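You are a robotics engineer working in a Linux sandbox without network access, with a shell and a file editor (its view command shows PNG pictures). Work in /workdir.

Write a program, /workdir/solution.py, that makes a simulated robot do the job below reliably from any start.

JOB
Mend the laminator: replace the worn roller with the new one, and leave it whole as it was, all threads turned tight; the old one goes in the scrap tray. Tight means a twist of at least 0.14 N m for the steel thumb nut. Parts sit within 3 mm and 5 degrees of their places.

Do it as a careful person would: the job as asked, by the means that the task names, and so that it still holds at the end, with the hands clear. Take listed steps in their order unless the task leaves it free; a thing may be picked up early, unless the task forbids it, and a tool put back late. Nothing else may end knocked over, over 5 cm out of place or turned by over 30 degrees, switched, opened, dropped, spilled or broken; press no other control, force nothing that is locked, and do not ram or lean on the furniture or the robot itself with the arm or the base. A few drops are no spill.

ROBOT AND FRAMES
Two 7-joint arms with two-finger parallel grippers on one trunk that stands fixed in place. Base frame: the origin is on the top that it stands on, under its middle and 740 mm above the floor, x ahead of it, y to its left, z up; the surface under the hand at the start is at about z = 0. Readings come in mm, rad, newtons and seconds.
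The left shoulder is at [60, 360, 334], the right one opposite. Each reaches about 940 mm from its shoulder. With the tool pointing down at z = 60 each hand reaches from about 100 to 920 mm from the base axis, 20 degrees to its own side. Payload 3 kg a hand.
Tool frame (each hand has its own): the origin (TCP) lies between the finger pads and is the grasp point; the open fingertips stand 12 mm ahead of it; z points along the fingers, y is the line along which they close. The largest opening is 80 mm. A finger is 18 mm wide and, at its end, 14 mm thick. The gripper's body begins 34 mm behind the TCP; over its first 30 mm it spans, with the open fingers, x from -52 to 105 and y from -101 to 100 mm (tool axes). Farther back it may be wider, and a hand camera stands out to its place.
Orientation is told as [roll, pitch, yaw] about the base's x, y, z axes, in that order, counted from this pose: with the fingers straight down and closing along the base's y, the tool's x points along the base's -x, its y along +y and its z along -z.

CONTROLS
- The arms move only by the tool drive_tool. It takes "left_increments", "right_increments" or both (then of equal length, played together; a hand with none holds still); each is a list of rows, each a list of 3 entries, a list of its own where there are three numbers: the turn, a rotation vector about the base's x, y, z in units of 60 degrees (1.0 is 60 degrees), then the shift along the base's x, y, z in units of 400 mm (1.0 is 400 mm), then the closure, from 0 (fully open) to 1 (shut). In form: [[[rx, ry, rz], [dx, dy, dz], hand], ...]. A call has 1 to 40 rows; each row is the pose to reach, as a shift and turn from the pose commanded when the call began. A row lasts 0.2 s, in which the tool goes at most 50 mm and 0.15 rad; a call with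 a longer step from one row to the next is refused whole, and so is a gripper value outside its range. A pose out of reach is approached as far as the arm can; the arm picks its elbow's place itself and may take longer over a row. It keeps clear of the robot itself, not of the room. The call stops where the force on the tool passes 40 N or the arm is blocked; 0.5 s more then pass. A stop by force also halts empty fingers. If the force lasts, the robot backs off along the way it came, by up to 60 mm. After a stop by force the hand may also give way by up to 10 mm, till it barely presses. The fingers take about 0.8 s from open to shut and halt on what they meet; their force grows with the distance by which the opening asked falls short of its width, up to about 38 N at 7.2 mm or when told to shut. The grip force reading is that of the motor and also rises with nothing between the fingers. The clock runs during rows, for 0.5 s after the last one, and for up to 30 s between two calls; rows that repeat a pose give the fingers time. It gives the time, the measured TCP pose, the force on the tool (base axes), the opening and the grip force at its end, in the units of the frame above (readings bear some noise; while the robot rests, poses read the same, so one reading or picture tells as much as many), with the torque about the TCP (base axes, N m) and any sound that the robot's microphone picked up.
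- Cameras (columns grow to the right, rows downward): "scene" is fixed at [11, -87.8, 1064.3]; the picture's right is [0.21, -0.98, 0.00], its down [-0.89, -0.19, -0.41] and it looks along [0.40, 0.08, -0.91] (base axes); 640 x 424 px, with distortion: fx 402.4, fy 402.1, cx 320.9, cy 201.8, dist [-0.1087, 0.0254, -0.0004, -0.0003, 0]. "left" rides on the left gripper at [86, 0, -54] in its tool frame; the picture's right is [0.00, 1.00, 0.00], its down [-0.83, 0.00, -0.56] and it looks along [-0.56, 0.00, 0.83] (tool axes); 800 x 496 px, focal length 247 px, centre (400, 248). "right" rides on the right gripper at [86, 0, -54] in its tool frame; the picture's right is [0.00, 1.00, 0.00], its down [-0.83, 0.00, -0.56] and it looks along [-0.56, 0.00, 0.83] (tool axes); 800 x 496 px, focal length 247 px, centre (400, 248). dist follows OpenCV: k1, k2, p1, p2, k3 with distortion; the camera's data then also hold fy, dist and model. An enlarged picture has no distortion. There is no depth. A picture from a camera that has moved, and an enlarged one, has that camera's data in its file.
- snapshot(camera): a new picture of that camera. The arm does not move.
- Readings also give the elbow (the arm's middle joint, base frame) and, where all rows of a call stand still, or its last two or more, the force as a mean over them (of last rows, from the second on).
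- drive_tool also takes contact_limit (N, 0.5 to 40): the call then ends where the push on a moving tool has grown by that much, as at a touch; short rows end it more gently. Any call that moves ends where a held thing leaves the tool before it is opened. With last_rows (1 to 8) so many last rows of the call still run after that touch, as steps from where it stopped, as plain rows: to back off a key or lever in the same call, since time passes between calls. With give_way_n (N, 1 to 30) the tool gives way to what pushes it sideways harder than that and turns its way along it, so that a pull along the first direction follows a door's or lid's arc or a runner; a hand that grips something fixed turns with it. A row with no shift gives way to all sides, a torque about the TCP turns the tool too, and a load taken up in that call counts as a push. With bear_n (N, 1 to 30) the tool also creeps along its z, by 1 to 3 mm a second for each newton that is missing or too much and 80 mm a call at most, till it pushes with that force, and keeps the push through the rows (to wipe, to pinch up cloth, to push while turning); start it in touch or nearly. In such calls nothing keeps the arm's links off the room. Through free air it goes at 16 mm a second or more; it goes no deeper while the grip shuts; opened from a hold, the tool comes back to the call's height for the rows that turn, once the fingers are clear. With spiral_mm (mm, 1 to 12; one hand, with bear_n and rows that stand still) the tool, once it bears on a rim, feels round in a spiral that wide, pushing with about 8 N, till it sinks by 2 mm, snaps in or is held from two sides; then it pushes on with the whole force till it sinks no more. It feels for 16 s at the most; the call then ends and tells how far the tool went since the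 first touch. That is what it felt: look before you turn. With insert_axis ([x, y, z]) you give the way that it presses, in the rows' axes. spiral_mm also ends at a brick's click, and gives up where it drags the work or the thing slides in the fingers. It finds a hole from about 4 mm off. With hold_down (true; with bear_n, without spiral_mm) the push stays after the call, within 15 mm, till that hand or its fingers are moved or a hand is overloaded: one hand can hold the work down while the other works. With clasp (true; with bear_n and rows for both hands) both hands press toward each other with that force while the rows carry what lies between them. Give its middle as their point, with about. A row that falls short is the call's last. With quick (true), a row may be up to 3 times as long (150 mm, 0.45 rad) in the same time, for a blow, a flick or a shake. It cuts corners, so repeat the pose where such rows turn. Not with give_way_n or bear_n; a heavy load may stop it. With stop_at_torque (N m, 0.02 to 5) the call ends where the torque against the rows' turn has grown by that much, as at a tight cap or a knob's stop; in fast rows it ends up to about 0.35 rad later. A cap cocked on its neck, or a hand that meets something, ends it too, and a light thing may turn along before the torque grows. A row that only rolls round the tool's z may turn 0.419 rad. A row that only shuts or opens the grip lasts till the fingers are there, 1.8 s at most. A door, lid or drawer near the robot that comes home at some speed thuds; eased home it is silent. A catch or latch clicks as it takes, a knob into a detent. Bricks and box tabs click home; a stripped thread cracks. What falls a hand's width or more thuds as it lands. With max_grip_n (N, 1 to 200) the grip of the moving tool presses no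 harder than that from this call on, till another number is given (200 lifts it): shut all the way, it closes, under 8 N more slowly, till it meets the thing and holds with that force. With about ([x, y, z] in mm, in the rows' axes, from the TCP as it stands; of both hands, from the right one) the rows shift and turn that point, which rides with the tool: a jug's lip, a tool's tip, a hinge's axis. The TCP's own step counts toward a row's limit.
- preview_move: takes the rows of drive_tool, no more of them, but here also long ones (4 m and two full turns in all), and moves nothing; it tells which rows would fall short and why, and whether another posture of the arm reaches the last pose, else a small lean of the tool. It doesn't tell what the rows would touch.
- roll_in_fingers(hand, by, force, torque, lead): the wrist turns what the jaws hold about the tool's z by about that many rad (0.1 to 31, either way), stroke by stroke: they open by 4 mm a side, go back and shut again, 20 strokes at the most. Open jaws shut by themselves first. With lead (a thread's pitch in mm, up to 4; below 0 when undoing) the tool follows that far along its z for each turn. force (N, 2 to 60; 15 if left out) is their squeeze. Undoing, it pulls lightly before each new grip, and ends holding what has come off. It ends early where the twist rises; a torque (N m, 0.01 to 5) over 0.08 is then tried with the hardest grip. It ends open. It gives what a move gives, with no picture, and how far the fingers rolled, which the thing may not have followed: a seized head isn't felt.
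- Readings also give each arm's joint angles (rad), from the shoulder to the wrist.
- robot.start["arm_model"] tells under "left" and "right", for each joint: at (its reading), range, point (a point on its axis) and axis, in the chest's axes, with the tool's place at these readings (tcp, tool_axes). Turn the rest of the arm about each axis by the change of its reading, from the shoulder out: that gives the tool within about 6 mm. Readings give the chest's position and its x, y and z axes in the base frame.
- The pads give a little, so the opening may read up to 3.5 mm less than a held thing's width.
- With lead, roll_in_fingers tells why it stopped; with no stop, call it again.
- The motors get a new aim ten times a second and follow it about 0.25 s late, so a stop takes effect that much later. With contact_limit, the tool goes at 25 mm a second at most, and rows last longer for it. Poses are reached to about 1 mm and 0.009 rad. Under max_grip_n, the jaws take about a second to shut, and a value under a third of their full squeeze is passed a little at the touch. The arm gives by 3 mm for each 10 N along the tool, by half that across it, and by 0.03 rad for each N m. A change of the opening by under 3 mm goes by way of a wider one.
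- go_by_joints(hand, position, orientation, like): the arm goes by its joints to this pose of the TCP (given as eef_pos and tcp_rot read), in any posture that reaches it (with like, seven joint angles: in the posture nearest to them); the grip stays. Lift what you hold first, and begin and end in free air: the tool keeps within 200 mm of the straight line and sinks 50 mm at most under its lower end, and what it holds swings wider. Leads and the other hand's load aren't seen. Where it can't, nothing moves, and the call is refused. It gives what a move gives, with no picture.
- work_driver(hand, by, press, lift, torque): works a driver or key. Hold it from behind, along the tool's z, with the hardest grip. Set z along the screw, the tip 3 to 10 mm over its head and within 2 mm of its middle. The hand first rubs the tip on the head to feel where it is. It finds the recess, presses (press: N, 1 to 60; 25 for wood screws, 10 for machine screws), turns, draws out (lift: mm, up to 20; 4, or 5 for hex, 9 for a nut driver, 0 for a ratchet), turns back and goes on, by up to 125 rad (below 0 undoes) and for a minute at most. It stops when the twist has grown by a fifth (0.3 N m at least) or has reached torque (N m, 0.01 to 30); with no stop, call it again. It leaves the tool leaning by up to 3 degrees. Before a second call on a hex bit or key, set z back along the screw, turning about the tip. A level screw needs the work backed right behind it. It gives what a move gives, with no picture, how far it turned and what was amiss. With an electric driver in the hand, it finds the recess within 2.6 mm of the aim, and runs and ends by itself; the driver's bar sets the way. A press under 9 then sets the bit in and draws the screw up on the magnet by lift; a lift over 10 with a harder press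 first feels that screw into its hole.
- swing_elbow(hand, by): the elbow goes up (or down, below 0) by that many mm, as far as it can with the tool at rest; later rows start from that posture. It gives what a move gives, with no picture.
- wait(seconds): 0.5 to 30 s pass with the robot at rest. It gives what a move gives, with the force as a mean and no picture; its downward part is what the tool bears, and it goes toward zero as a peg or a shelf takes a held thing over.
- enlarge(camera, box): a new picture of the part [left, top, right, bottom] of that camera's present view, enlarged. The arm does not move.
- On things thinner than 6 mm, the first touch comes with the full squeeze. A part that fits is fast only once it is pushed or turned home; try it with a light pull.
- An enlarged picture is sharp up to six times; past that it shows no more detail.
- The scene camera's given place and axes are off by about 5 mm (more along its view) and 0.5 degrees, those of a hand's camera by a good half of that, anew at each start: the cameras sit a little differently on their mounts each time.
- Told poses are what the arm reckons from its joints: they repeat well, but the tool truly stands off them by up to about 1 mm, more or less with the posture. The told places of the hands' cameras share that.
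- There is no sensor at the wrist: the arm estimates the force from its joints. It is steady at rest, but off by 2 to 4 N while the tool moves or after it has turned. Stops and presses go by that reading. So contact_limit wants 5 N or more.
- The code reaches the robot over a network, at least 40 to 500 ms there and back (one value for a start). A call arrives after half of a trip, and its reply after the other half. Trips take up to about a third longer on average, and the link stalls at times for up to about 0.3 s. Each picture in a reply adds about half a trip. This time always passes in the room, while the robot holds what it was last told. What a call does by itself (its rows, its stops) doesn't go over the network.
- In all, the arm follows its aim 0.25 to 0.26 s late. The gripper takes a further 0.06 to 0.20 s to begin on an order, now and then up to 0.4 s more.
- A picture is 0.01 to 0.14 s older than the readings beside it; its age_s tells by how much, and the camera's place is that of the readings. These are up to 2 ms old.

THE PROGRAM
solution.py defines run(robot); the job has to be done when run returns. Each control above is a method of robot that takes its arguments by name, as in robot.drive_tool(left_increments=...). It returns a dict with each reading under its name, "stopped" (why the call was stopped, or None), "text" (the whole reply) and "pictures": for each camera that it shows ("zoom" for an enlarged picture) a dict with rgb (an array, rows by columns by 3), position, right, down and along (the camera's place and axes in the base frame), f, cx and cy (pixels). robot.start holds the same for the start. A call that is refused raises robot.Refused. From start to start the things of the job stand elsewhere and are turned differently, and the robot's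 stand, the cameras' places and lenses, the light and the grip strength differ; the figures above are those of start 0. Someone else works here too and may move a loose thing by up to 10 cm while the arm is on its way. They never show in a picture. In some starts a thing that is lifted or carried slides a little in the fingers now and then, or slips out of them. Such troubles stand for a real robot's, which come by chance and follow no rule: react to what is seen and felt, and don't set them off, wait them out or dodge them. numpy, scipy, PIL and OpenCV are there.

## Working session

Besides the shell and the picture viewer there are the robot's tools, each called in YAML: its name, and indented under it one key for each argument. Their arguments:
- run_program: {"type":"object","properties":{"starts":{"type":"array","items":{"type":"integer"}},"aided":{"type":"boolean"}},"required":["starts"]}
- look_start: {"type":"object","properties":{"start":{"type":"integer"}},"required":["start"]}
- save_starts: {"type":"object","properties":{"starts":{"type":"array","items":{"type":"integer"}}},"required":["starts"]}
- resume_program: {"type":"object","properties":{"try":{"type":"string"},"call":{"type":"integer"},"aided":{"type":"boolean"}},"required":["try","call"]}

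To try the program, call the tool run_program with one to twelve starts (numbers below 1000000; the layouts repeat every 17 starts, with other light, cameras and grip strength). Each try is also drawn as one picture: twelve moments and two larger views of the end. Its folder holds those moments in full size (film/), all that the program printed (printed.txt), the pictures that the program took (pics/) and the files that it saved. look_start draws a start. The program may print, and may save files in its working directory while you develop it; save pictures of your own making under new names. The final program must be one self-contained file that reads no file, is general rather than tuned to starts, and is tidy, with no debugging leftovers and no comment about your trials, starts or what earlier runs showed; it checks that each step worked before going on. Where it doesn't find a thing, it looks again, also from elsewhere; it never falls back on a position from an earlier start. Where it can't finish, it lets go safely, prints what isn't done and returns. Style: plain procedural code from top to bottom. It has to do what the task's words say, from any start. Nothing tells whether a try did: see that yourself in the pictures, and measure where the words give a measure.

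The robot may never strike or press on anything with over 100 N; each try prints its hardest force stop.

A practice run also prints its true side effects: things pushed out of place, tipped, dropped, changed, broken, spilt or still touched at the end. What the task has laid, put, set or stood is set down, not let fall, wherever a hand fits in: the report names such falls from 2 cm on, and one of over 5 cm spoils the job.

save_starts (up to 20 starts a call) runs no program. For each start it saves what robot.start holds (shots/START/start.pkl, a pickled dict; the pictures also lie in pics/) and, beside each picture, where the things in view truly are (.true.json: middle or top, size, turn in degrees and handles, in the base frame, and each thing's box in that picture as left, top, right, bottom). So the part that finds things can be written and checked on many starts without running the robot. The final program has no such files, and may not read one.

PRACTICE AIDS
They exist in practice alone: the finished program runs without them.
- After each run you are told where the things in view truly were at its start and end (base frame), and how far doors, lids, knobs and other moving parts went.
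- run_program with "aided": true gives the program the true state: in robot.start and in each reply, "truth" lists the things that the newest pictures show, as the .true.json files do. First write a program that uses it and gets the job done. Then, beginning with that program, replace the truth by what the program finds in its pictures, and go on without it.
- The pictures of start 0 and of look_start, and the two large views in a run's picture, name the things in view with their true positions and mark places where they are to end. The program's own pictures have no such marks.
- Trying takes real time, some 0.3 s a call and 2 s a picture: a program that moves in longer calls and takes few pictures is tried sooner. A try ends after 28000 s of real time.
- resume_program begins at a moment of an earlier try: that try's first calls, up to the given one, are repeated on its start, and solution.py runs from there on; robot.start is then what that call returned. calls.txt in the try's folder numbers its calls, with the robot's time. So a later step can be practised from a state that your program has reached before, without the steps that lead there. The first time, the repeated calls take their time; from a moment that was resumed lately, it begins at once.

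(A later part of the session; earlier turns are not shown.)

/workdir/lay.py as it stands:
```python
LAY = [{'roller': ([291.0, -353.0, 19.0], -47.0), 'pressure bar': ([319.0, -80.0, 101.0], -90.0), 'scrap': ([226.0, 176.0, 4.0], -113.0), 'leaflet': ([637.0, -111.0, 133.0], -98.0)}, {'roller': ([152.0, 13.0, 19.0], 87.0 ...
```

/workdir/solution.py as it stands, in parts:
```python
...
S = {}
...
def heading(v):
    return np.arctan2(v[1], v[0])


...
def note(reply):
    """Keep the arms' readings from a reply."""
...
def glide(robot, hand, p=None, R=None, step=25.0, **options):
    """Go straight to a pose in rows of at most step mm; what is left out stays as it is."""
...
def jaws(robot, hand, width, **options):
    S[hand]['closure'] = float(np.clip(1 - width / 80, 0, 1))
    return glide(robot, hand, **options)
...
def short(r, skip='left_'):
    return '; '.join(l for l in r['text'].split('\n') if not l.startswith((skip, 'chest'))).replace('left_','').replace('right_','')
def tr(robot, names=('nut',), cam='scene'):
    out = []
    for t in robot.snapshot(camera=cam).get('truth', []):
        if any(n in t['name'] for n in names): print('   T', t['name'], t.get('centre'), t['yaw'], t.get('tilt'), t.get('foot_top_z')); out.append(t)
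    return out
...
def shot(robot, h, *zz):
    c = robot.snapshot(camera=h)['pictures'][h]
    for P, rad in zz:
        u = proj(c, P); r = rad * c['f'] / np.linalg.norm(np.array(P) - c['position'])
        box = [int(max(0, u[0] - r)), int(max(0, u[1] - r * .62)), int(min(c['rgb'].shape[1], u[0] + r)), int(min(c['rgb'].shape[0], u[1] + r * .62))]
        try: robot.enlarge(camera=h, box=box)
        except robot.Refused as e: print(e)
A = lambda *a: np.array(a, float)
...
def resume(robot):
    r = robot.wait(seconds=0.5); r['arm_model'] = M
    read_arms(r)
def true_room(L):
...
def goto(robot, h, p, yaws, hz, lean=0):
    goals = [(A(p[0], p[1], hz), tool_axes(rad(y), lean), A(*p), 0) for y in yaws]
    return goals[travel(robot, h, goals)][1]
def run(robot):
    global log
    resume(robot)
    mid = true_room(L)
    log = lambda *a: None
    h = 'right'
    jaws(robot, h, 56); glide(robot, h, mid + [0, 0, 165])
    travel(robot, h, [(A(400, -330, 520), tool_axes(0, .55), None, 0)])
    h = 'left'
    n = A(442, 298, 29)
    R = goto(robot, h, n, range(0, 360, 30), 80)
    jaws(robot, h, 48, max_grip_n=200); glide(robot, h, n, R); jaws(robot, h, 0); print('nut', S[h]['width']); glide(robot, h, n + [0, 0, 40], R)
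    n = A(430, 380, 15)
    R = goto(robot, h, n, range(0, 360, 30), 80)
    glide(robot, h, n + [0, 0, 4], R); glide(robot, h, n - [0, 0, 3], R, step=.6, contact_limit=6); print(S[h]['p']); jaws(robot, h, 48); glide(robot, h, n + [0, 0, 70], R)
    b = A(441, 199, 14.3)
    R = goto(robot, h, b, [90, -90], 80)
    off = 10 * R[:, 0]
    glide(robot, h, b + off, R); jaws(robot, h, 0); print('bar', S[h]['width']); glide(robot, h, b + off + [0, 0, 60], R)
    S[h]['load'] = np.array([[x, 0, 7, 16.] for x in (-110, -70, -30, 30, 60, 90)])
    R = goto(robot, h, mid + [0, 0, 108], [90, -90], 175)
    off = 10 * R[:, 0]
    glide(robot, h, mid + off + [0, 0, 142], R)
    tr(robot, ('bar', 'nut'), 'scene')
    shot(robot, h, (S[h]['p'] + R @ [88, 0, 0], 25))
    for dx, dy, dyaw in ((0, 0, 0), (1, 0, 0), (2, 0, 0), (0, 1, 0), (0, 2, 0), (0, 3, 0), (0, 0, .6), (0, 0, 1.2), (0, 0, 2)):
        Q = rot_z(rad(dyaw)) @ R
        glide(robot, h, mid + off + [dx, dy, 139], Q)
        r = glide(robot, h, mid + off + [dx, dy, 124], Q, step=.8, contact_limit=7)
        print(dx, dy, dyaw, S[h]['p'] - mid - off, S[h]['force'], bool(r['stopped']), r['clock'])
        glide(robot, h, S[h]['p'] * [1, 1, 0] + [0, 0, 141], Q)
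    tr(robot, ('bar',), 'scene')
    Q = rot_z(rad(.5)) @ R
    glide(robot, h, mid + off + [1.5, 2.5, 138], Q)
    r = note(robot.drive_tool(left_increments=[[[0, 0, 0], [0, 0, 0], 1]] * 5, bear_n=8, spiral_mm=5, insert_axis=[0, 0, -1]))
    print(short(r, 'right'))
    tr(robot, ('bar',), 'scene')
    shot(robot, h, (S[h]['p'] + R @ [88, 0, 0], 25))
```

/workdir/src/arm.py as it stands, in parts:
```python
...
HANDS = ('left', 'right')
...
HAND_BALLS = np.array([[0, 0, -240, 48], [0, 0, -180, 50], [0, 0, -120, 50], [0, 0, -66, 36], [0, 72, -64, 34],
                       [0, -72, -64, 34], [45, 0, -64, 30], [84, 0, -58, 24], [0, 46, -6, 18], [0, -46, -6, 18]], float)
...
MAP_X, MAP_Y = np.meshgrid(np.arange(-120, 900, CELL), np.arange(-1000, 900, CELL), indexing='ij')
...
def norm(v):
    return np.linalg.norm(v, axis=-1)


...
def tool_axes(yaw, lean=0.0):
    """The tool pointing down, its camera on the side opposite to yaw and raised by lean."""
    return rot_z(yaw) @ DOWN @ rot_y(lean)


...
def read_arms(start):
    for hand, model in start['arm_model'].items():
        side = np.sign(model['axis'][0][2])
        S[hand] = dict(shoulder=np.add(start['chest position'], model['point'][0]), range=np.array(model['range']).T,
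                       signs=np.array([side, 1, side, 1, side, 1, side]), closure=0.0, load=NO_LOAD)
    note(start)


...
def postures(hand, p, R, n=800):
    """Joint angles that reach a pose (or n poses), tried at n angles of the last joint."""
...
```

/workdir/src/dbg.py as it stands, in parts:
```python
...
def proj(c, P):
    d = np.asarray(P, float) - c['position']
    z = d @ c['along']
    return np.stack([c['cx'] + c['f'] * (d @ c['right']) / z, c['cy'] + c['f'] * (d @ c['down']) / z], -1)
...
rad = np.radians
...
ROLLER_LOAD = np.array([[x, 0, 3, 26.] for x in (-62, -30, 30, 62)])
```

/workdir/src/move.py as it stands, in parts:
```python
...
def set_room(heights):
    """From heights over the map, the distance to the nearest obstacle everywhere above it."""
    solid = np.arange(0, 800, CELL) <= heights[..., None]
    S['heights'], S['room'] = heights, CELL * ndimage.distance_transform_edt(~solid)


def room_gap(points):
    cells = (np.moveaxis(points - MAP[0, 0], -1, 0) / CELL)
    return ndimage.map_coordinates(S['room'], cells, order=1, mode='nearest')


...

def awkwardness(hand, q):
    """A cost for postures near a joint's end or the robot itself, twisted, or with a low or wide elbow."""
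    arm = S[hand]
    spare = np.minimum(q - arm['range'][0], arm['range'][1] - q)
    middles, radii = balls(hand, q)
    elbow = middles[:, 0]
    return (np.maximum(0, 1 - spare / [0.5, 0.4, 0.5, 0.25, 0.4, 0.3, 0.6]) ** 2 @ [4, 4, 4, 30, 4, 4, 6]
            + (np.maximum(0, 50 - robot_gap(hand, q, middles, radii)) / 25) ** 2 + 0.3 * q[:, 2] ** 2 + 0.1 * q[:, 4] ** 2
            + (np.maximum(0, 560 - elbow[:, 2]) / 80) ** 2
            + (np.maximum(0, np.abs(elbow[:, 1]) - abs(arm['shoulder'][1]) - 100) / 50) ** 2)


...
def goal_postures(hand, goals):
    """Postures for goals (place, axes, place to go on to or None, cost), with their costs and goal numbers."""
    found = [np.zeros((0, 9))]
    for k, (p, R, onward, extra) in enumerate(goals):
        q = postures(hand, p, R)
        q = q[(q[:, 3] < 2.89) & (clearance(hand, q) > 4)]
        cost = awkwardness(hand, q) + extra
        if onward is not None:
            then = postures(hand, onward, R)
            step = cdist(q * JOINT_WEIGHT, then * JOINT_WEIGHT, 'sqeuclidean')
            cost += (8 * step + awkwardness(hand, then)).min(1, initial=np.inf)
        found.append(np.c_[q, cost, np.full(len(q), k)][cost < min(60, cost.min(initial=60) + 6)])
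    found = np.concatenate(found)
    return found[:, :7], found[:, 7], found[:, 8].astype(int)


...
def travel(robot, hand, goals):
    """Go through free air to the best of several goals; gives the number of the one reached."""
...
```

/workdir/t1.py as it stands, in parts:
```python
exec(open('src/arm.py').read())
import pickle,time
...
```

View /workdir/v/a.png

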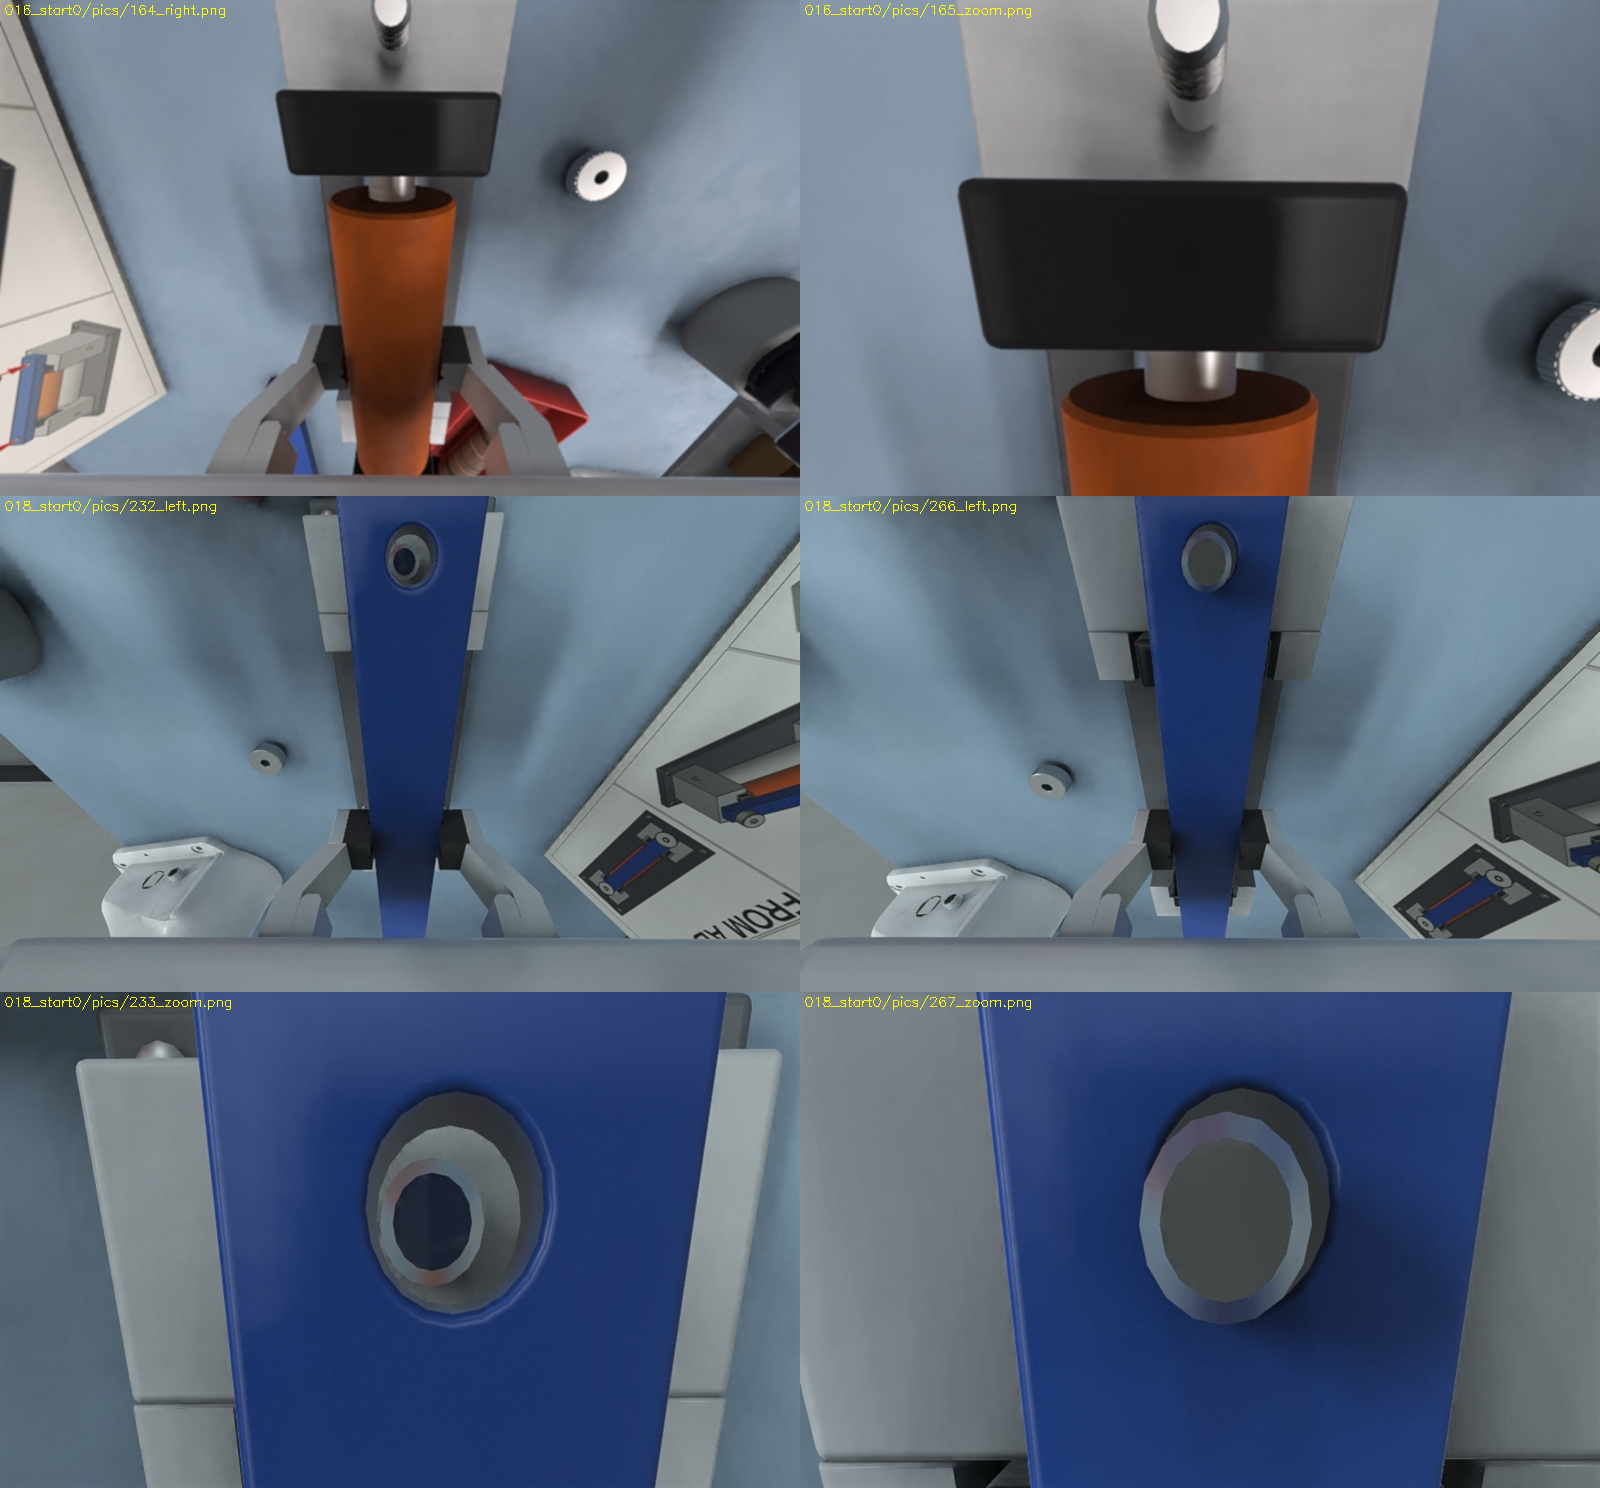

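```bash
cd /workdir && python3 - <<'EOF'
s=open('solution.py').read()
s=s[:s.index('def run(robot)')]+'''def run(robot):
    global log
    resume(robot)
    mid = true_room(L)
    log = lambda *a: None
    h = 'left'
    jaws(robot, h, 48); glide(robot, h, S[h]['p'] + [0, 0, 70])
    for n, side, err, spiral in ((A(430, 380, 15), 1, A(0, 0, 0), 0), (A(189, -131, 15), -1, A(1.5, 2, 0), 1)):
        R = goto(robot, h, n, range(0, 360, 30), 80)
        glide(robot, h, n, R); jaws(robot, h, 0); print('nut', S[h]['width']); glide(robot, h, n + [0, 0, 60], R)
        st = mid + [0, 98 * side, 0]
        R = goto(robot, h, st + [0, 0, 123], range(0, 360, 30), 175)
        glide(robot, h, st + [0, 0, 141], R)
        shot(robot, h, (S[h]['p'] + R @ [0, 0, 10], 35))
        if not spiral:
            for dx, dy in ((0, 0), (1, 0), (2, 0), (0, 1), (0, 2), (0, -1.5), (0, 0)):
                glide(robot, h, S[h]['p'] * [1, 1, 0] + [0, 0, 141], R)
                glide(robot, h, st + [dx, dy, 139], R)
                r = glide(robot, h, st + [dx, dy, 126], R, step=.6, contact_limit=6)
                print(dx, dy, S[h]['p'] - st, S[h]['force'], bool(r['stopped']), r['clock'])
        else:
            glide(robot, h, st + err + [0, 0, 139], R)
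            r = note(robot.drive_tool(left_increments=[[[0, 0, 0], [0, 0, 0], 1]] * 5, bear_n=6, spiral_mm=4, insert_axis=[0, 0, -1]))
            print(short(r, 'right'))
        tr(robot)
        for k in range(5):
            r = note(robot.roll_in_fingers(hand=h, by=31, force=20, torque=0.25, lead=1.25))
            print(short(r, 'right'))
            tr(robot)
            if r['stopped']: break
        jaws(robot, h, 48); glide(robot, h, S[h]['p'] + [0, 0, 55])
'''
open('solution.py','w').write(s)
EOF
```

```text
(no output)
```

resume_program:
  try: "018_start0"
  call: 244
  aided: true

```text
start 0: the program ran to its end; ended at 804 s after 56 calls; force stops 2, the hardest at 40 N; side effects: none; picture: runs/019_start0/film.png
truly, at the start (base frame, mm): roller middle [291.0, -353.0, 19.0], turned -47.0 degrees; pressure bar middle [319.0, -80.0, 101.0], turned -90.0 degrees; steel thumb nut middle [319.0, 18.0, 117.0], turned -90.0 degrees; steel thumb nut middle [319.0, -178.0, 117.0], turned -90.0 degrees; worn roller middle [319.0, -80.0, 75.0], turned -90.0 degrees; scrap top [226.0, 176.0, 4.0], turned -113.0 degrees; leaflet middle [637.0, -111.0, 133.0], turned -98.0 degrees
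truly, at the end (base frame, mm): roller middle [319.0, -80.0, 75.0], turned -90.0 degrees; pressure bar middle [320.0, -79.0, 101.0], turned -90.0 degrees; steel thumb nut middle [396.0, 316.0, 9.0], turned 99.0 degrees; steel thumb nut middle [189.0, -131.0, 9.0], turned 135.0 degrees; worn roller middle [225.0, 176.0, 23.0], turned -113.0 degrees; scrap top [226.0, 176.0, 4.0], turned -113.0 degrees; leaflet middle [637.0, -111.0, 133.0], turned -98.0 degrees; scrap tray middle [226.0, 176.0, 18.0], turned -113.0 degrees
nut 0.0
0 0 [  0.1   0.6 129.4] [ 1.1 -0.1  2.5] True 730.0
1 0 [  0.9  -0.2 129.6] [ 1.6 -0.9 -1.8] True 736.9
2 0 [  2.2   0.  129.6] [-0.7 -1.8 -2. ] True 743.9
0 1 [  0.2   1.3 129.6] [ 0.7 -0.2  0.4] True 750.0
0 2 [  0.4   2.1 129.5] [1.1 1.4 2.1] True 756.3
0 -1.5 [ -0.4  -1.8 129.5] [0.2 0.7 1.3] True 762.4
0 0 [  0.4   0.4 129.6] [ 0.2 -0.1  1.8] True 768.7
   T steel thumb nut [189.0, -131.0, 9.0] 135.0 0 [0.0, 17.0]
clock: 771.1; eef_pos: [319.4, 18.4, 129.6]; tcp_rot: [0.0, 0.0, -0.523]; ft_force: [0.6, -0.1, 0.5]; mean force: [0.52, -0.31, 0.64]; wrist_torque: [0.05, 0.1, 0.02]; width: 0.0; finger_force: 28.6; joint angles: [0.721, 0.052, 0.197, 2.637, -0.023, 0.456, 0.414]; elbow: [122.1, 284.0, 644.9]; stops so far: 6, the hardest at 55 N; fingers rolled: 0.0; strokes: 0; stopped: the jaws are shut, and hold nothing
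   T steel thumb nut [189.0, -131.0, 9.0] 135.0 0 [0.0, 17.0]
nut 0.0
clock: 799.4; eef_pos: [316.6, -178.3, 129.2]; tcp_rot: [-0.004, 0.002, -1.578]; ft_force: [1.7, -2.3, 0.9]; mean force: [0.46, 1.7, 5.81]; wrist_torque: [0.3, 0.34, 0.19]; width: 0.0; finger_force: 0.2; joint angles: [1.018, 0.431, 0.11, 2.046, -0.07, 0.672, -0.405]; elbow: [161.0, 180.1, 587.0]; left joints allow a turn about the tool's z of: [3.84, -3.142]; the left tool went since the first touch: [-4.1, -2.3, 0.1]; stops so far: 8, the hardest at 55 N; stopped in row 5 (left hand): the force on the tool passed its limit at 40 N (the readings are from after the stop); the commanded pose is now the measured one
   T steel thumb nut [189.0, -131.0, 9.0] 135.0 0 [0.0, 17.0]
clock: 801.7; eef_pos: [316.4, -178.5, 129.1]; tcp_rot: [-0.002, 0.0, -1.578]; ft_force: [2.2, -2.1, 1.2]; mean force: [1.93, -2.06, 1.15]; wrist_torque: [0.3, 0.37, 0.15]; width: 0.0; finger_force: 0.1; joint angles: [1.018, 0.431, 0.11, 2.046, -0.07, 0.67, -0.405]; elbow: [161.0, 180.1, 587.0]; stops so far: 8, the hardest at 55 N; fingers rolled: 0.0; strokes: 0; stopped: the jaws are shut, and hold nothing
   T steel thumb nut [189.0, -131.0, 9.0] 135.0 0 [0.0, 17.0]
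```

```bash
cd /workdir && D=$(ls -d runs/* | tail -1); cat $D/printed.txt | sed 's/ft_force.*wrist_torque/T/; s/elbow: [^;]*;//; s/stops so far[^;]*;//' | cut -c1-520; ls $D/pics
```

```text
nut 0.0
0 0 [  0.1   0.6 129.4] [ 1.1 -0.1  2.5] True 730.0
1 0 [  0.9  -0.2 129.6] [ 1.6 -0.9 -1.8] True 736.9
2 0 [  2.2   0.  129.6] [-0.7 -1.8 -2. ] True 743.9
0 1 [  0.2   1.3 129.6] [ 0.7 -0.2  0.4] True 750.0
0 2 [  0.4   2.1 129.5] [1.1 1.4 2.1] True 756.3
0 -1.5 [ -0.4  -1.8 129.5] [0.2 0.7 1.3] True 762.4
0 0 [  0.4   0.4 129.6] [ 0.2 -0.1  1.8] True 768.7
   T steel thumb nut [189.0, -131.0, 9.0] 135.0 0 [0.0, 17.0]
clock: 771.1; eef_pos: [319.4, 18.4, 129.6]; tcp_rot: [0.0, 0.0, -0.523]; T: [0.05, 0.1, 0.02]; width: 0.0; finger_force: 28.6; joint angles: [0.721, 0.052, 0.197, 2.637, -0.023, 0.456, 0.414];   fingers rolled: 0.0; strokes: 0; stopped: the jaws are shut, and hold nothing
   T steel thumb nut [189.0, -131.0, 9.0] 135.0 0 [0.0, 17.0]
nut 0.0
clock: 799.4; eef_pos: [316.6, -178.3, 129.2]; tcp_rot: [-0.004, 0.002, -1.578]; T: [0.3, 0.34, 0.19]; width: 0.0; finger_force: 0.2; joint angles: [1.018, 0.431, 0.11, 2.046, -0.07, 0.672, -0.405];  left joints allow a turn about the tool's z of: [3.84, -3.142]; the left tool went since the first touch: [-4.1, -2.3, 0.1];  stopped in row 5 (left hand): the force on the tool passed its limit at 40 N (the readings are from after the stop); the commanded pose is now the measured one
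   T steel thumb nut [189.0, -131.0, 9.0] 135.0 0 [0.0, 17.0]
clock: 801.7; eef_pos: [316.4, -178.5, 129.1]; tcp_rot: [-0.002, 0.0, -1.578]; T: [0.3, 0.37, 0.15]; width: 0.0; finger_force: 0.1; joint angles: [1.018, 0.431, 0.11, 2.046, -0.07, 0.67, -0.405];   fingers rolled: 0.0; strokes: 0; stopped: the jaws are shut, and hold nothing
   T steel thumb nut [189.0, -131.0, 9.0] 135.0 0 [0.0, 17.0]
268_zoom.json
268_zoom.png
281_left.json
281_left.png
282_zoom.json
282_zoom.png
305_scene.json
305_scene.png
307_scene.json
307_scene.png
318_left.json
318_left.png
319_zoom.json
319_zoom.png
322_scene.json
322_scene.png
324_scene.json
324_scene.png
```

```bash
cd /workdir && D=$(ls -d runs/* | tail -1); tail -56 $D/calls.txt | awk '{printf "%s:%s:%s ", $1,$2,$4}'; ls $D/film
```

```text
245:707.4:wait 246:709.0:drive_tool 247:710.2:drive_tool 248:712.2:go_by_joints 249:714.5:go_by_joints 250:715.7:drive_tool 251:717.1:drive_tool 252:718.5:drive_tool 253:720.4:go_by_joints 254:722.9:go_by_joints 255:723.9:drive_tool 256:724.0:snapshot 257:724.2:enlarge 258:725.1:drive_tool 259:725.9:drive_tool 260:730.0:drive_tool 261:730.8:drive_tool 262:731.6:drive_tool 263:736.9:drive_tool 264:737.8:drive_tool 265:738.7:drive_tool 266:743.9:drive_tool 267:744.7:drive_tool 268:745.5:drive_tool 269:750.0:drive_tool 270:751.0:drive_tool 271:751.8:drive_tool 272:756.3:drive_tool 273:757.1:drive_tool 274:757.9:drive_tool 275:762.4:drive_tool 276:763.2:drive_tool 277:764.0:drive_tool 278:768.7:drive_tool 279:769.0:snapshot 280:771.1:roll_in_fingers 281:771.2:snapshot 282:772.7:drive_tool 283:773.9:drive_tool 284:776.1:go_by_joints 285:777.3:go_by_joints 286:778.5:drive_tool 287:779.8:drive_tool 288:780.8:drive_tool 289:782.6:go_by_joints 290:784.7:go_by_joints 291:785.7:drive_tool 292:785.9:snapshot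 293:786.0:enlarge 294:787.0:drive_tool 295:799.4:drive_tool 296:799.5:snapshot 297:801.7:roll_in_fingers 298:801.8:snapshot 299:803.1:drive_tool 300:804.3:drive_tool 00_608s.png
01_641s.png
02_676s.png
03_676s.png
04_712s.png
05_750s.png
06_769s.png
07_771s.png
08_799s.png
09_799s.png
10_802s.png
11_804s.png
```

View /workdir/runs/019_start0/film.png

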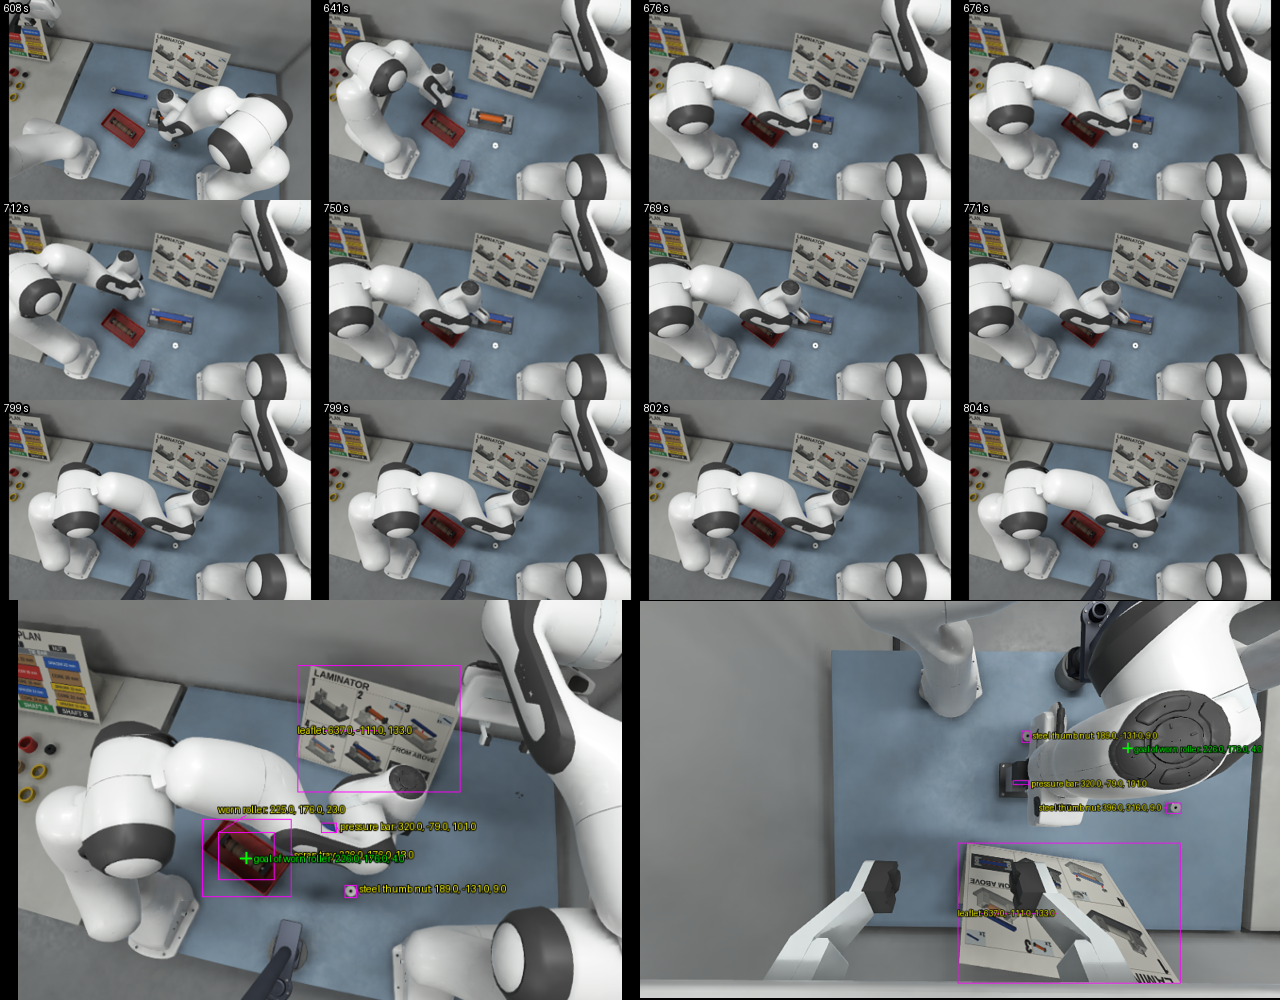

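```bash
cd /workdir && python3 - <<'EOF'
s=open('src/move.py').read()
s=s.replace('''            then = postures(hand, onward, R)
''','''            then = postures(hand, onward, R)
            if onward[2] < 60 and body_gap(onward, R) < 8:
                continue
''')
s=s.replace('''def awkwardness(''','''def body_gap(p, R):
    """Least distance from the hand's body, without its fingers, to the room."""
    return (room_gap(p + HAND_BALLS[:-2, :3] @ R.T) - HAND_BALLS[:-2, 3]).min()


def awkwardness(''')
open('src/move.py','w').write(s)
o=open('solution.py').read()
t=o[o.index('L = {'):]
t=t.replace('''        glide(robot, h, n, R); jaws(robot, h, 0); print('nut', S[h]['width'])''','''        n = min((A(*t['centre']) for t in tr(robot, cam=h)), key=lambda c: norm(c - n)) * [1, 1, 0] + [0, 0, 15]
        R = goto(robot, h, n, range(0, 360, 30), 80)
        print(glide(robot, h, n, R)['stopped']); jaws(robot, h, 0); print('nut', S[h]['width'])''')
open('solution.py','w').write(''.join(open(f).read() for f in ('m0.py','src/arm.py','src/move.py','src/dbg.py'))+t)
EOF
```

```text
(no output)
```

resume_program:
  try: "018_start0"
  call: 244
  aided: true

```text
start 0: the program ran to its end; ended at 960 s after 65 calls; force stops 0; side effects: none; picture: runs/020_start0/film.png
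truly, at the start (base frame, mm): roller middle [291.0, -353.0, 19.0], turned -47.0 degrees; pressure bar middle [319.0, -80.0, 101.0], turned -90.0 degrees; steel thumb nut middle [319.0, 18.0, 117.0], turned -90.0 degrees; steel thumb nut middle [319.0, -178.0, 117.0], turned -90.0 degrees; worn roller middle [319.0, -80.0, 75.0], turned -90.0 degrees; scrap top [226.0, 176.0, 4.0], turned -113.0 degrees; leaflet middle [637.0, -111.0, 133.0], turned -98.0 degrees
truly, at the end (base frame, mm): roller middle [319.0, -80.0, 75.0], turned -90.0 degrees; pressure bar middle [320.0, -79.0, 101.0], turned -90.0 degrees; steel thumb nut middle [393.0, 318.0, 9.0], turned 103.0 degrees; steel thumb nut middle [319.0, -178.0, 117.0], turned 164.0 degrees; worn roller middle [225.0, 176.0, 23.0], turned -113.0 degrees; scrap top [226.0, 176.0, 4.0], turned -113.0 degrees; leaflet middle [637.0, -111.0, 133.0], turned -98.0 degrees; scrap tray middle [226.0, 176.0, 18.0], turned -113.0 degrees
]
   T steel thumb nut [189.0, -131.0, 9.0] 135.0 0 [0.0, 17.0]
   T steel thumb nut [393.0, 318.0, 9.0] 103.0 0 [0.0, 17.0]
   T steel thumb nut [189.0, -131.0, 9.0] 135.0 0 [0.0, 17.0]
None
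nut 28.6
clock: 794.2; eef_pos: [320.0, -177.5, 130.8]; tcp_rot: [-0.002, -0.002, -0.005]; ft_force: [0.4, 3.3, 1.3]; mean force: [-0.01, 1.51, 5.31]; wrist_torque: [-0.48, -0.01, -0.15]; width: 28.6; finger_force: 37.8; joint angles: [1.065, 0.428, 0.058, 2.046, -0.038, 0.668, 1.141]; elbow: [155.9, 177.9, 588.3]; left joints allow a turn about the tool's z of: [5.411, -1.571]; the left tool went since the first touch: [0.0, -0.1, 0.0]; stops so far: 6, the hardest at 55 N; stopped in row 5 (left hand): it sank and bears again, or is held from two sides; the commanded pose is now the measured one
   T steel thumb nut [393.0, 318.0, 9.0] 103.0 0 [0.0, 17.0]
   T steel thumb nut [319.0, -178.0, 124.0] 164.0 0 [116.0, 133.0]
clock: 859.1; eef_pos: [319.0, -178.0, 127.4]; tcp_rot: [0.003, 0.004, 1.213]; ft_force: [0.7, 0.3, -0.8]; mean force: [0.45, 0.34, -1.06]; wrist_torque: [-0.06, 0.22, 0.15]; width: 44.9; finger_force: 0.1; joint angles: [0.175, 0.763, 1.014, 1.99, -0.846, 0.89, -3.416]; elbow: [294.1, 248.1, 533.0]; stops so far: 6, the hardest at 55 N; fingers rolled: 20.769; strokes: 7
   T steel thumb nut [393.0, 318.0, 9.0] 103.0 0 [0.0, 17.0]
   T steel thumb nut [319.0, -178.0, 120.0] 55.0 0 [112.0, 129.0]
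clock: 920.1; eef_pos: [318.9, -177.9, 124.7]; tcp_rot: [-0.002, -0.007, 1.209]; ft_force: [-1.0, 2.1, 1.1]; mean force: [-1.09, 1.83, 1.03]; wrist_torque: [-0.21, -0.03, 0.06]; width: 44.9; finger_force: 0.0; joint angles: [0.176, 0.777, 1.019, 1.983, -0.871, 0.908, -3.405]; elbow: [295.8, 247.1, 528.8]; stops so far: 6, the hardest at 55 N; fingers rolled: 15.708; strokes: 6
   T steel thumb nut [393.0, 318.0, 9.0] 103.0 0 [0.0, 17.0]
   T steel thumb nut [319.0, -178.0, 117.0] -126.0 0 [109.0, 126.0]
clock: 957.0; eef_pos: [319.8, -177.3, 124.6]; tcp_rot: [-0.002, 0.007, -2.702]; ft_force: [0.6, 3.4, 0.2]; mean force: [0.53, 3.0, 0.16]; wrist_torque: [-0.24, 0.12, 0.2]; width: 45.1; finger_force: 0.0; joint angles: [0.494, 0.546, 0.646, 2.023, -0.497, 0.731, -1.251]; elbow: [230.1, 212.2, 570.0]; stops so far: 6, the hardest at 55 N; fingers rolled: 3.578; strokes: 4; stopped: the twist at the wrist rose to the torque asked for
   T steel thumb nut [393.0, 318.0, 9.0] 103.0 0 [0.0, 17.0]
   T steel thumb nut [319.0, -178.0, 117.0] 164.0 0 [108.0, 125.0]
```

```bash
cd /workdir && D=$(ls -d runs/* | tail -1); cat $D/printed.txt | sed 's/ft_force.*wrist_torque/T/; s/elbow: [^;]*;//; s/stops so far[^;]*;//' | cut -c1-520; ls $D/pics | grep png | tr '\n' ' '
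```

```text
   T steel thumb nut [430.0, 380.0, 9.0] 100.0 0 [0.0, 17.0]
   T steel thumb nut [189.0, -131.0, 9.0] 135.0 0 [0.0, 17.0]
None
nut 0.0
0 0 [ -0.1  -0.3 129.5] [1.6 0.2 1.3] True 731.6
1 0 [  0.9   0.1 129.6] [ 1.7 -1.1 -0.5] True 737.8
2 0 [  2.   -0.8 129.5] [ 0.5 -1.5 -1. ] True 744.2
0 1 [ -0.2   1.3 129.4] [-0.6 -1.3  0.2] True 750.6
0 2 [ -0.2   2.4 129.6] [ 1.7 -0.2  0.8] True 757.1
0 -1.5 [ -0.1  -1.2 129.6] [ 0.3 -1.3  0.6] True 763.6
0 0 [  0.1   0.4 129.6] [-1.   0.9  0.3] True 769.6
   T steel thumb nut [393.0, 318.0, 9.0] 103.0 0 [0.0, 17.0]
   T steel thumb nut [189.0, -131.0, 9.0] 135.0 0 [0.0, 17.0]
clock: 771.9; eef_pos: [319.1, 18.3, 129.6]; tcp_rot: [-0.002, 0.003, -0.524]; T: [-0.16, 0.0, -0.12]; width: 0.0; finger_force: 28.1; joint angles: [0.712, 0.052, 0.206, 2.635, -0.016, 0.457, 0.408];   fingers rolled: 0.0; strokes: 0; stopped: the jaws are shut, and hold nothing
   T steel thumb nut [393.0, 318.0, 9.0] 103.0 0 [0.0, 17.0]
   T steel thumb nut [189.0, -131.0, 9.0] 135.0 0 [0.0, 17.0]
   T steel thumb nut [393.0, 318.0, 9.0] 103.0 0 [0.0, 17.0]
   T steel thumb nut [189.0, -131.0, 9.0] 135.0 0 [0.0, 17.0]
None
nut 28.6
clock: 794.2; eef_pos: [320.0, -177.5, 130.8]; tcp_rot: [-0.002, -0.002, -0.005]; T: [-0.48, -0.01, -0.15]; width: 28.6; finger_force: 37.8; joint angles: [1.065, 0.428, 0.058, 2.046, -0.038, 0.668, 1.141];  left joints allow a turn about the tool's z of: [5.411, -1.571]; the left tool went since the first touch: [0.0, -0.1, 0.0];  stopped in row 5 (left hand): it sank and bears again, or is held from two sides; the commanded pose is now the measured one
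   T steel thumb nut [393.0, 318.0, 9.0] 103.0 0 [0.0, 17.0]
   T steel thumb nut [319.0, -178.0, 124.0] 164.0 0 [116.0, 133.0]
clock: 859.1; eef_pos: [319.0, -178.0, 127.4]; tcp_rot: [0.003, 0.004, 1.213]; T: [-0.06, 0.22, 0.15]; width: 44.9; finger_force: 0.1; joint angles: [0.175, 0.763, 1.014, 1.99, -0.846, 0.89, -3.416];   fingers rolled: 20.769; strokes: 7
   T steel thumb nut [393.0, 318.0, 9.0] 103.0 0 [0.0, 17.0]
   T steel thumb nut [319.0, -178.0, 120.0] 55.0 0 [112.0, 129.0]
clock: 920.1; eef_pos: [318.9, -177.9, 124.7]; tcp_rot: [-0.002, -0.007, 1.209]; T: [-0.21, -0.03, 0.06]; width: 44.9; finger_force: 0.0; joint angles: [0.176, 0.777, 1.019, 1.983, -0.871, 0.908, -3.405];   fingers rolled: 15.708; strokes: 6
   T steel thumb nut [393.0, 318.0, 9.0] 103.0 0 [0.0, 17.0]
   T steel thumb nut [319.0, -178.0, 117.0] -126.0 0 [109.0, 126.0]
clock: 957.0; eef_pos: [319.8, -177.3, 124.6]; tcp_rot: [-0.002, 0.007, -2.702]; T: [-0.24, 0.12, 0.2]; width: 45.1; finger_force: 0.0; joint angles: [0.494, 0.546, 0.646, 2.023, -0.497, 0.731, -1.251];   fingers rolled: 3.578; strokes: 4; stopped: the twist at the wrist rose to the torque asked for
   T steel thumb nut [393.0, 318.0, 9.0] 103.0 0 [0.0, 17.0]
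   T steel thumb nut [319.0, -178.0, 117.0] 164.0 0 [108.0, 125.0]
269_zoom.png 275_left.png 283_left.png 284_zoom.png 307_scene.png 309_scene.png 315_left.png 323_left.png 324_zoom.png 327_scene.png 330_scene.png 333_scene.png 335_scene.png 
```

```bash
cd /workdir && tail -5 runs/020_start0/calls.txt; python3 - <<'EOF'
s=open('solution.py').read()
s=s[:s.index('def run(robot)')]+'''def probe(robot, h, n, step):
    jaws(robot, h, 0, max_grip_n=200)
    t0 = robot.wait(seconds=.5)[h + '_wrist_torque'][2]
    y0 = heading(S[h]['R'][:, 0])
    for k in range(n):
        r = note(robot.drive_tool(**{h + '_increments': [[[0, 0, -step / (np.pi / 3)], [0, 0, 0], 1]] * 3}))
        t = [t for t in robot.snapshot(camera=h)['truth'] if 'nut' in t['name'] and t['centre'][2] > 100]
        print('%.1f deg' % np.degrees(heading(S[h]['R'][:, 0]) - y0), 'tq %.2f' % (r[h + '_wrist_torque'][2] - t0), t0, t[0]['yaw'], r.get('sound'), r['stopped'])
    jaws(robot, h, 46)
def run(robot):
    global log
    resume(robot)
    log = lambda *a: None
    h = 'left'
    probe(robot, h, 12, .02)
    r = note(robot.roll_in_fingers(hand=h, by=6, force=20, torque=0.5, lead=1.25))
    print(short(r, 'right')); tr(robot, cam=h)
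'''
open('solution.py','w').write(s)
EOF
```

```text
305 920.2 s snapshot
306 957.0 s roll_in_fingers
307 957.1 s snapshot
308 958.5 s drive_tool
309 959.7 s drive_tool
```

resume_program:
  try: "020_start0"
  call: 307
  aided: true

```text
start 0: the program ran to its end; ended at 1011 s after 30 calls; force stops 0; side effects: none; picture: runs/021_start0/film.png
truly, at the start (base frame, mm): roller middle [291.0, -353.0, 19.0], turned -47.0 degrees; pressure bar middle [319.0, -80.0, 101.0], turned -90.0 degrees; steel thumb nut middle [319.0, 18.0, 117.0], turned -90.0 degrees; steel thumb nut middle [319.0, -178.0, 117.0], turned -90.0 degrees; worn roller middle [319.0, -80.0, 75.0], turned -90.0 degrees; scrap top [226.0, 176.0, 4.0], turned -113.0 degrees; leaflet middle [637.0, -111.0, 133.0], turned -98.0 degrees
truly, at the end (base frame, mm): roller middle [319.0, -80.0, 75.0], turned -90.0 degrees; pressure bar middle [320.0, -79.0, 101.0], turned -90.0 degrees; steel thumb nut middle [393.0, 318.0, 9.0], turned 103.0 degrees; steel thumb nut middle [319.0, -178.0, 117.0], turned 164.0 degrees; worn roller middle [225.0, 176.0, 23.0], turned -113.0 degrees; scrap top [226.0, 176.0, 4.0], turned -113.0 degrees; leaflet middle [637.0, -111.0, 133.0], turned -98.0 degrees; scrap tray middle [226.0, 176.0, 18.0], turned -113.0 degrees
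-0.2 deg tq 0.46 0.21 163.0 None None
-1.1 deg tq 0.51 0.21 163.0 None None
-2.4 deg tq 0.52 0.21 163.0 None None
-3.6 deg tq 0.53 0.21 163.0 None None
-4.6 deg tq 0.50 0.21 163.0 None None
-5.9 deg tq 0.48 0.21 163.0 None None
-7.2 deg tq 0.45 0.21 163.0 None None
-8.1 deg tq 0.39 0.21 163.0 None None
-9.6 deg tq 0.38 0.21 163.0 None None
-10.7 deg tq 0.38 0.21 163.0 None None
-11.9 deg tq 0.42 0.21 163.0 None None
-13.0 deg tq 0.41 0.21 163.0 None None
clock: 1010.9; eef_pos: [318.6, -177.9, 126.7]; tcp_rot: [0.0, 0.009, -2.648]; ft_force: [0.4, 4.1, 0.3]; mean force: [0.5, 4.2, -0.17]; wrist_torque: [-0.3, 0.18, 0.22]; width: 45.6; finger_force: 0.2; joint angles: [0.504, 0.538, 0.639, 2.025, -0.489, 0.733, -1.199]; elbow: [227.9, 211.0, 571.0]; stops so far: 6, the hardest at 55 N; fingers rolled: 6.004; strokes: 4
   T steel thumb nut [393.0, 318.0, 9.0] 103.0 0 [0.0, 17.0]
   T steel thumb nut [319.0, -178.0, 117.0] 164.0 0 [108.0, 125.0]
```

```bash
cd /workdir && cat > tl.py <<'EOF'
import json,glob,pickle,time,sys,os
for f in ('arm','move','see','dbg'):
    if os.path.exists(f'src/{f}.py'): exec(open(f'src/{f}.py').read())
from lay import LAY
def load(f):
    c=json.load(open(f[:-4]+'.json')); c={k:(np.array(v) if isinstance(v,list) else v) for k,v in c.items()}
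    c['rgb']=cv2.imread(f)[...,::-1].copy(); return c
def sample(c,P):
    u=proj(c,P).astype(np.float32)
    return cv2.remap(c['rgb'],u[...,0],u[...,1],cv2.INTER_LINEAR)
EOF
cat > t3.py <<'EOF'
exec(open('tl.py').read())
def ch(c,P):
    u=proj(c,np.array(P)); 
    if not(3<u[0]<797 and 3<u[1]<470): return '      -        '
    v=np.median(c['rgb'][int(u[1])-1:int(u[1])+2,int(u[0])-1:int(u[0])+2].reshape(-1,3),0)+8
    return '%3d %5.2f %5.2f'%(v[1],np.log(v[0]/v[1]),np.log(v[2]/v[1]))
print('bench | bar | roller | tray | leaflet')
for s in range(17):
    L=LAY[s]; mid=A(*L['pressure bar'][0])
    for h in HANDS:
        c=load(f'shots/{s}/pics/000_{h}.png')
        print(s,h[0],' | '.join(ch(c,P) for P in (mid*[1,1,0]+[0,(1 if h=='left' else -1)*480,0],mid+[0,0,7],A(*L['roller'][0]),A(*L['scrap'][0]))))
EOF
python3 t3.py
```

```text
bench | bar | roller | tray | leaflet
0 l       -         |       -         |       -         |       -        
0 r       -         |       -         |       -         |       -        
1 l 159 -0.05  0.04 |  84 -0.37  0.56 |       -         |       -        
1 r       -         |       -         |       -         |       -        
2 l       -         |       -         |       -         |       -        
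2 r       -         |       -         |       -         |       -        
3 l       -         |       -         |       -         |       -        
3 r 129 -0.15  0.10 |  96 -0.50  0.66 | 120  0.59 -0.61 |       -        
4 l       -         |       -         |       -         |       -        
4 r 151 -0.13  0.11 | 117 -0.22  0.48 |       -         |       -        
5 l 116 -0.09  0.11 |       -         |       -         |       -        
5 r  90 -0.13  0.13 |  78 -0.44  0.69 |  69  0.69 -0.71 |       -        
6 l       -         |       -         |  75  0.70 -0.99 |       -        
6 r       -         |       -         |       -         |       -        
7 l       -         |       -         |       -         |       -        
7 r       -         |       -         | 112  0.53 -0.62 |       -        
8 l       -         |       -         |       -         |       -        
8 r 155 -0.12  0.12 |       -         | 127  0.64 -0.58 |       -        
9 l       -         |       -         |       -         |       -        
9 r 143 -0.07  0.07 |  89 -0.38  0.62 |       -         |       -        
10 l       -         |       -         |       -         |  85  0.76 -0.09
10 r 110 -0.08  0.05 |  86 -0.26  0.50 |  98  0.67 -0.65 |  56  0.99 -0.09
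11 l       -         |       -         |       -         |       -        
11 r       -         |       -         |       -         |       -        
12 l       -         |       -         |       -         |       -        
12 r 156 -0.13  0.05 | 118 -0.26  0.49 |       -         |       -        
13 l       -         |       -         | 101  0.64 -0.61 |       -        
13 r 115 -0.13  0.09 |       -         |  87  0.68 -0.78 |       -        
14 l       -         |       -         |       -         |       -        
14 r 115 -0.11  0.08 |  93 -0.31  0.55 |  90  0.68 -0.74 |       -        
15 l       -         |       -         |       -         |       -        
15 r       -         |       -         |       -         |       -        
16 l       -         |       -         |       -         |       -        
16 r 119 -0.15  0.16 | 112 -0.36  0.60 | 103  0.59 -0.52 |       -        
```

```bash
cd /workdir && cat src/arm.py src/move.py src/dbg.py > solution.py && cat >> solution.py <<'EOF'
def run(robot):
    read_arms(robot.start)
    T = {t['name']: (t.get('centre', t.get('top')), t['yaw']) for t in robot.start['truth']}
    H = np.where(MAP_X > 300, 270., 130.)
    H[(MAP_X > 780) | (np.abs(MAP_Y) > 660)] = 900
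    set_room(H)
    park = {h: [(A(400, np.sign(S[h]['shoulder'][1]) * 330, 520), tool_axes(0, .55), None, 0)] for h in HANDS}
    for h in sorted(HANDS, key=lambda h: -abs(S[h]['p'][1])):
        glide(robot, h, S[h]['p'] + [0, 0, 40], step=40)
        travel(robot, h, park[h])
    for c in ('left', 'right', 'scene'):
        T.update({t['name']: (t.get('centre', t.get('top')), t['yaw']) for t in robot.snapshot(camera=c)['truth']})
    mid = true_room(T)
    for h in HANDS:
        away = (mid - S[h]['shoulder']) * [1, 1, 0]
        at = mid + [0, 0, 215] + away * max(0, 360 / norm(away) - 1)
        todo = [0, 90, 180, 270]
        while todo:
            k = travel(robot, h, [(at, tool_axes(rad(y + 45)), None, 0) for y in todo]); todo.pop(k)
            shot(robot, h, (mid + [0, 98, 120], 42), (mid + [0, -98, 120], 42))
        if h == 'left': travel(robot, h, park[h])
    p, yaw = A(*T['roller'][0]), T['roller'][1]
    goals = [(p + [0, 0, 70], tool_axes(rad(yaw + f), .14), p + [0, 0, 3], 0) for f in (0, 180)]
    R = goals[travel(robot, h, goals)][1]
    t = [t for t in robot.snapshot(camera=h)['truth'] if t['name'] == 'roller'][0]
    if norm(t['centre'] - p) > 3: print('MOVED', t); return
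    jaws(robot, h, 56); glide(robot, h, p + [0, 0, 3], R, step=10, contact_limit=12)
    robot.snapshot(camera=h); tr(robot, ('roller',), h)
    jaws(robot, h, 0); glide(robot, h, p + [0, 0, 70], R); tr(robot, ('roller',), h)
    S[h]['load'] = ROLLER_LOAD
    goals = [(mid + [0, 0, 170], tool_axes(rad(f), .14), mid + [0, 0, 78], 0) for f in (90, -90)]
    travel(robot, h, goals); tr(robot, ('roller',), h)
EOF
```

```text
(no output)
```

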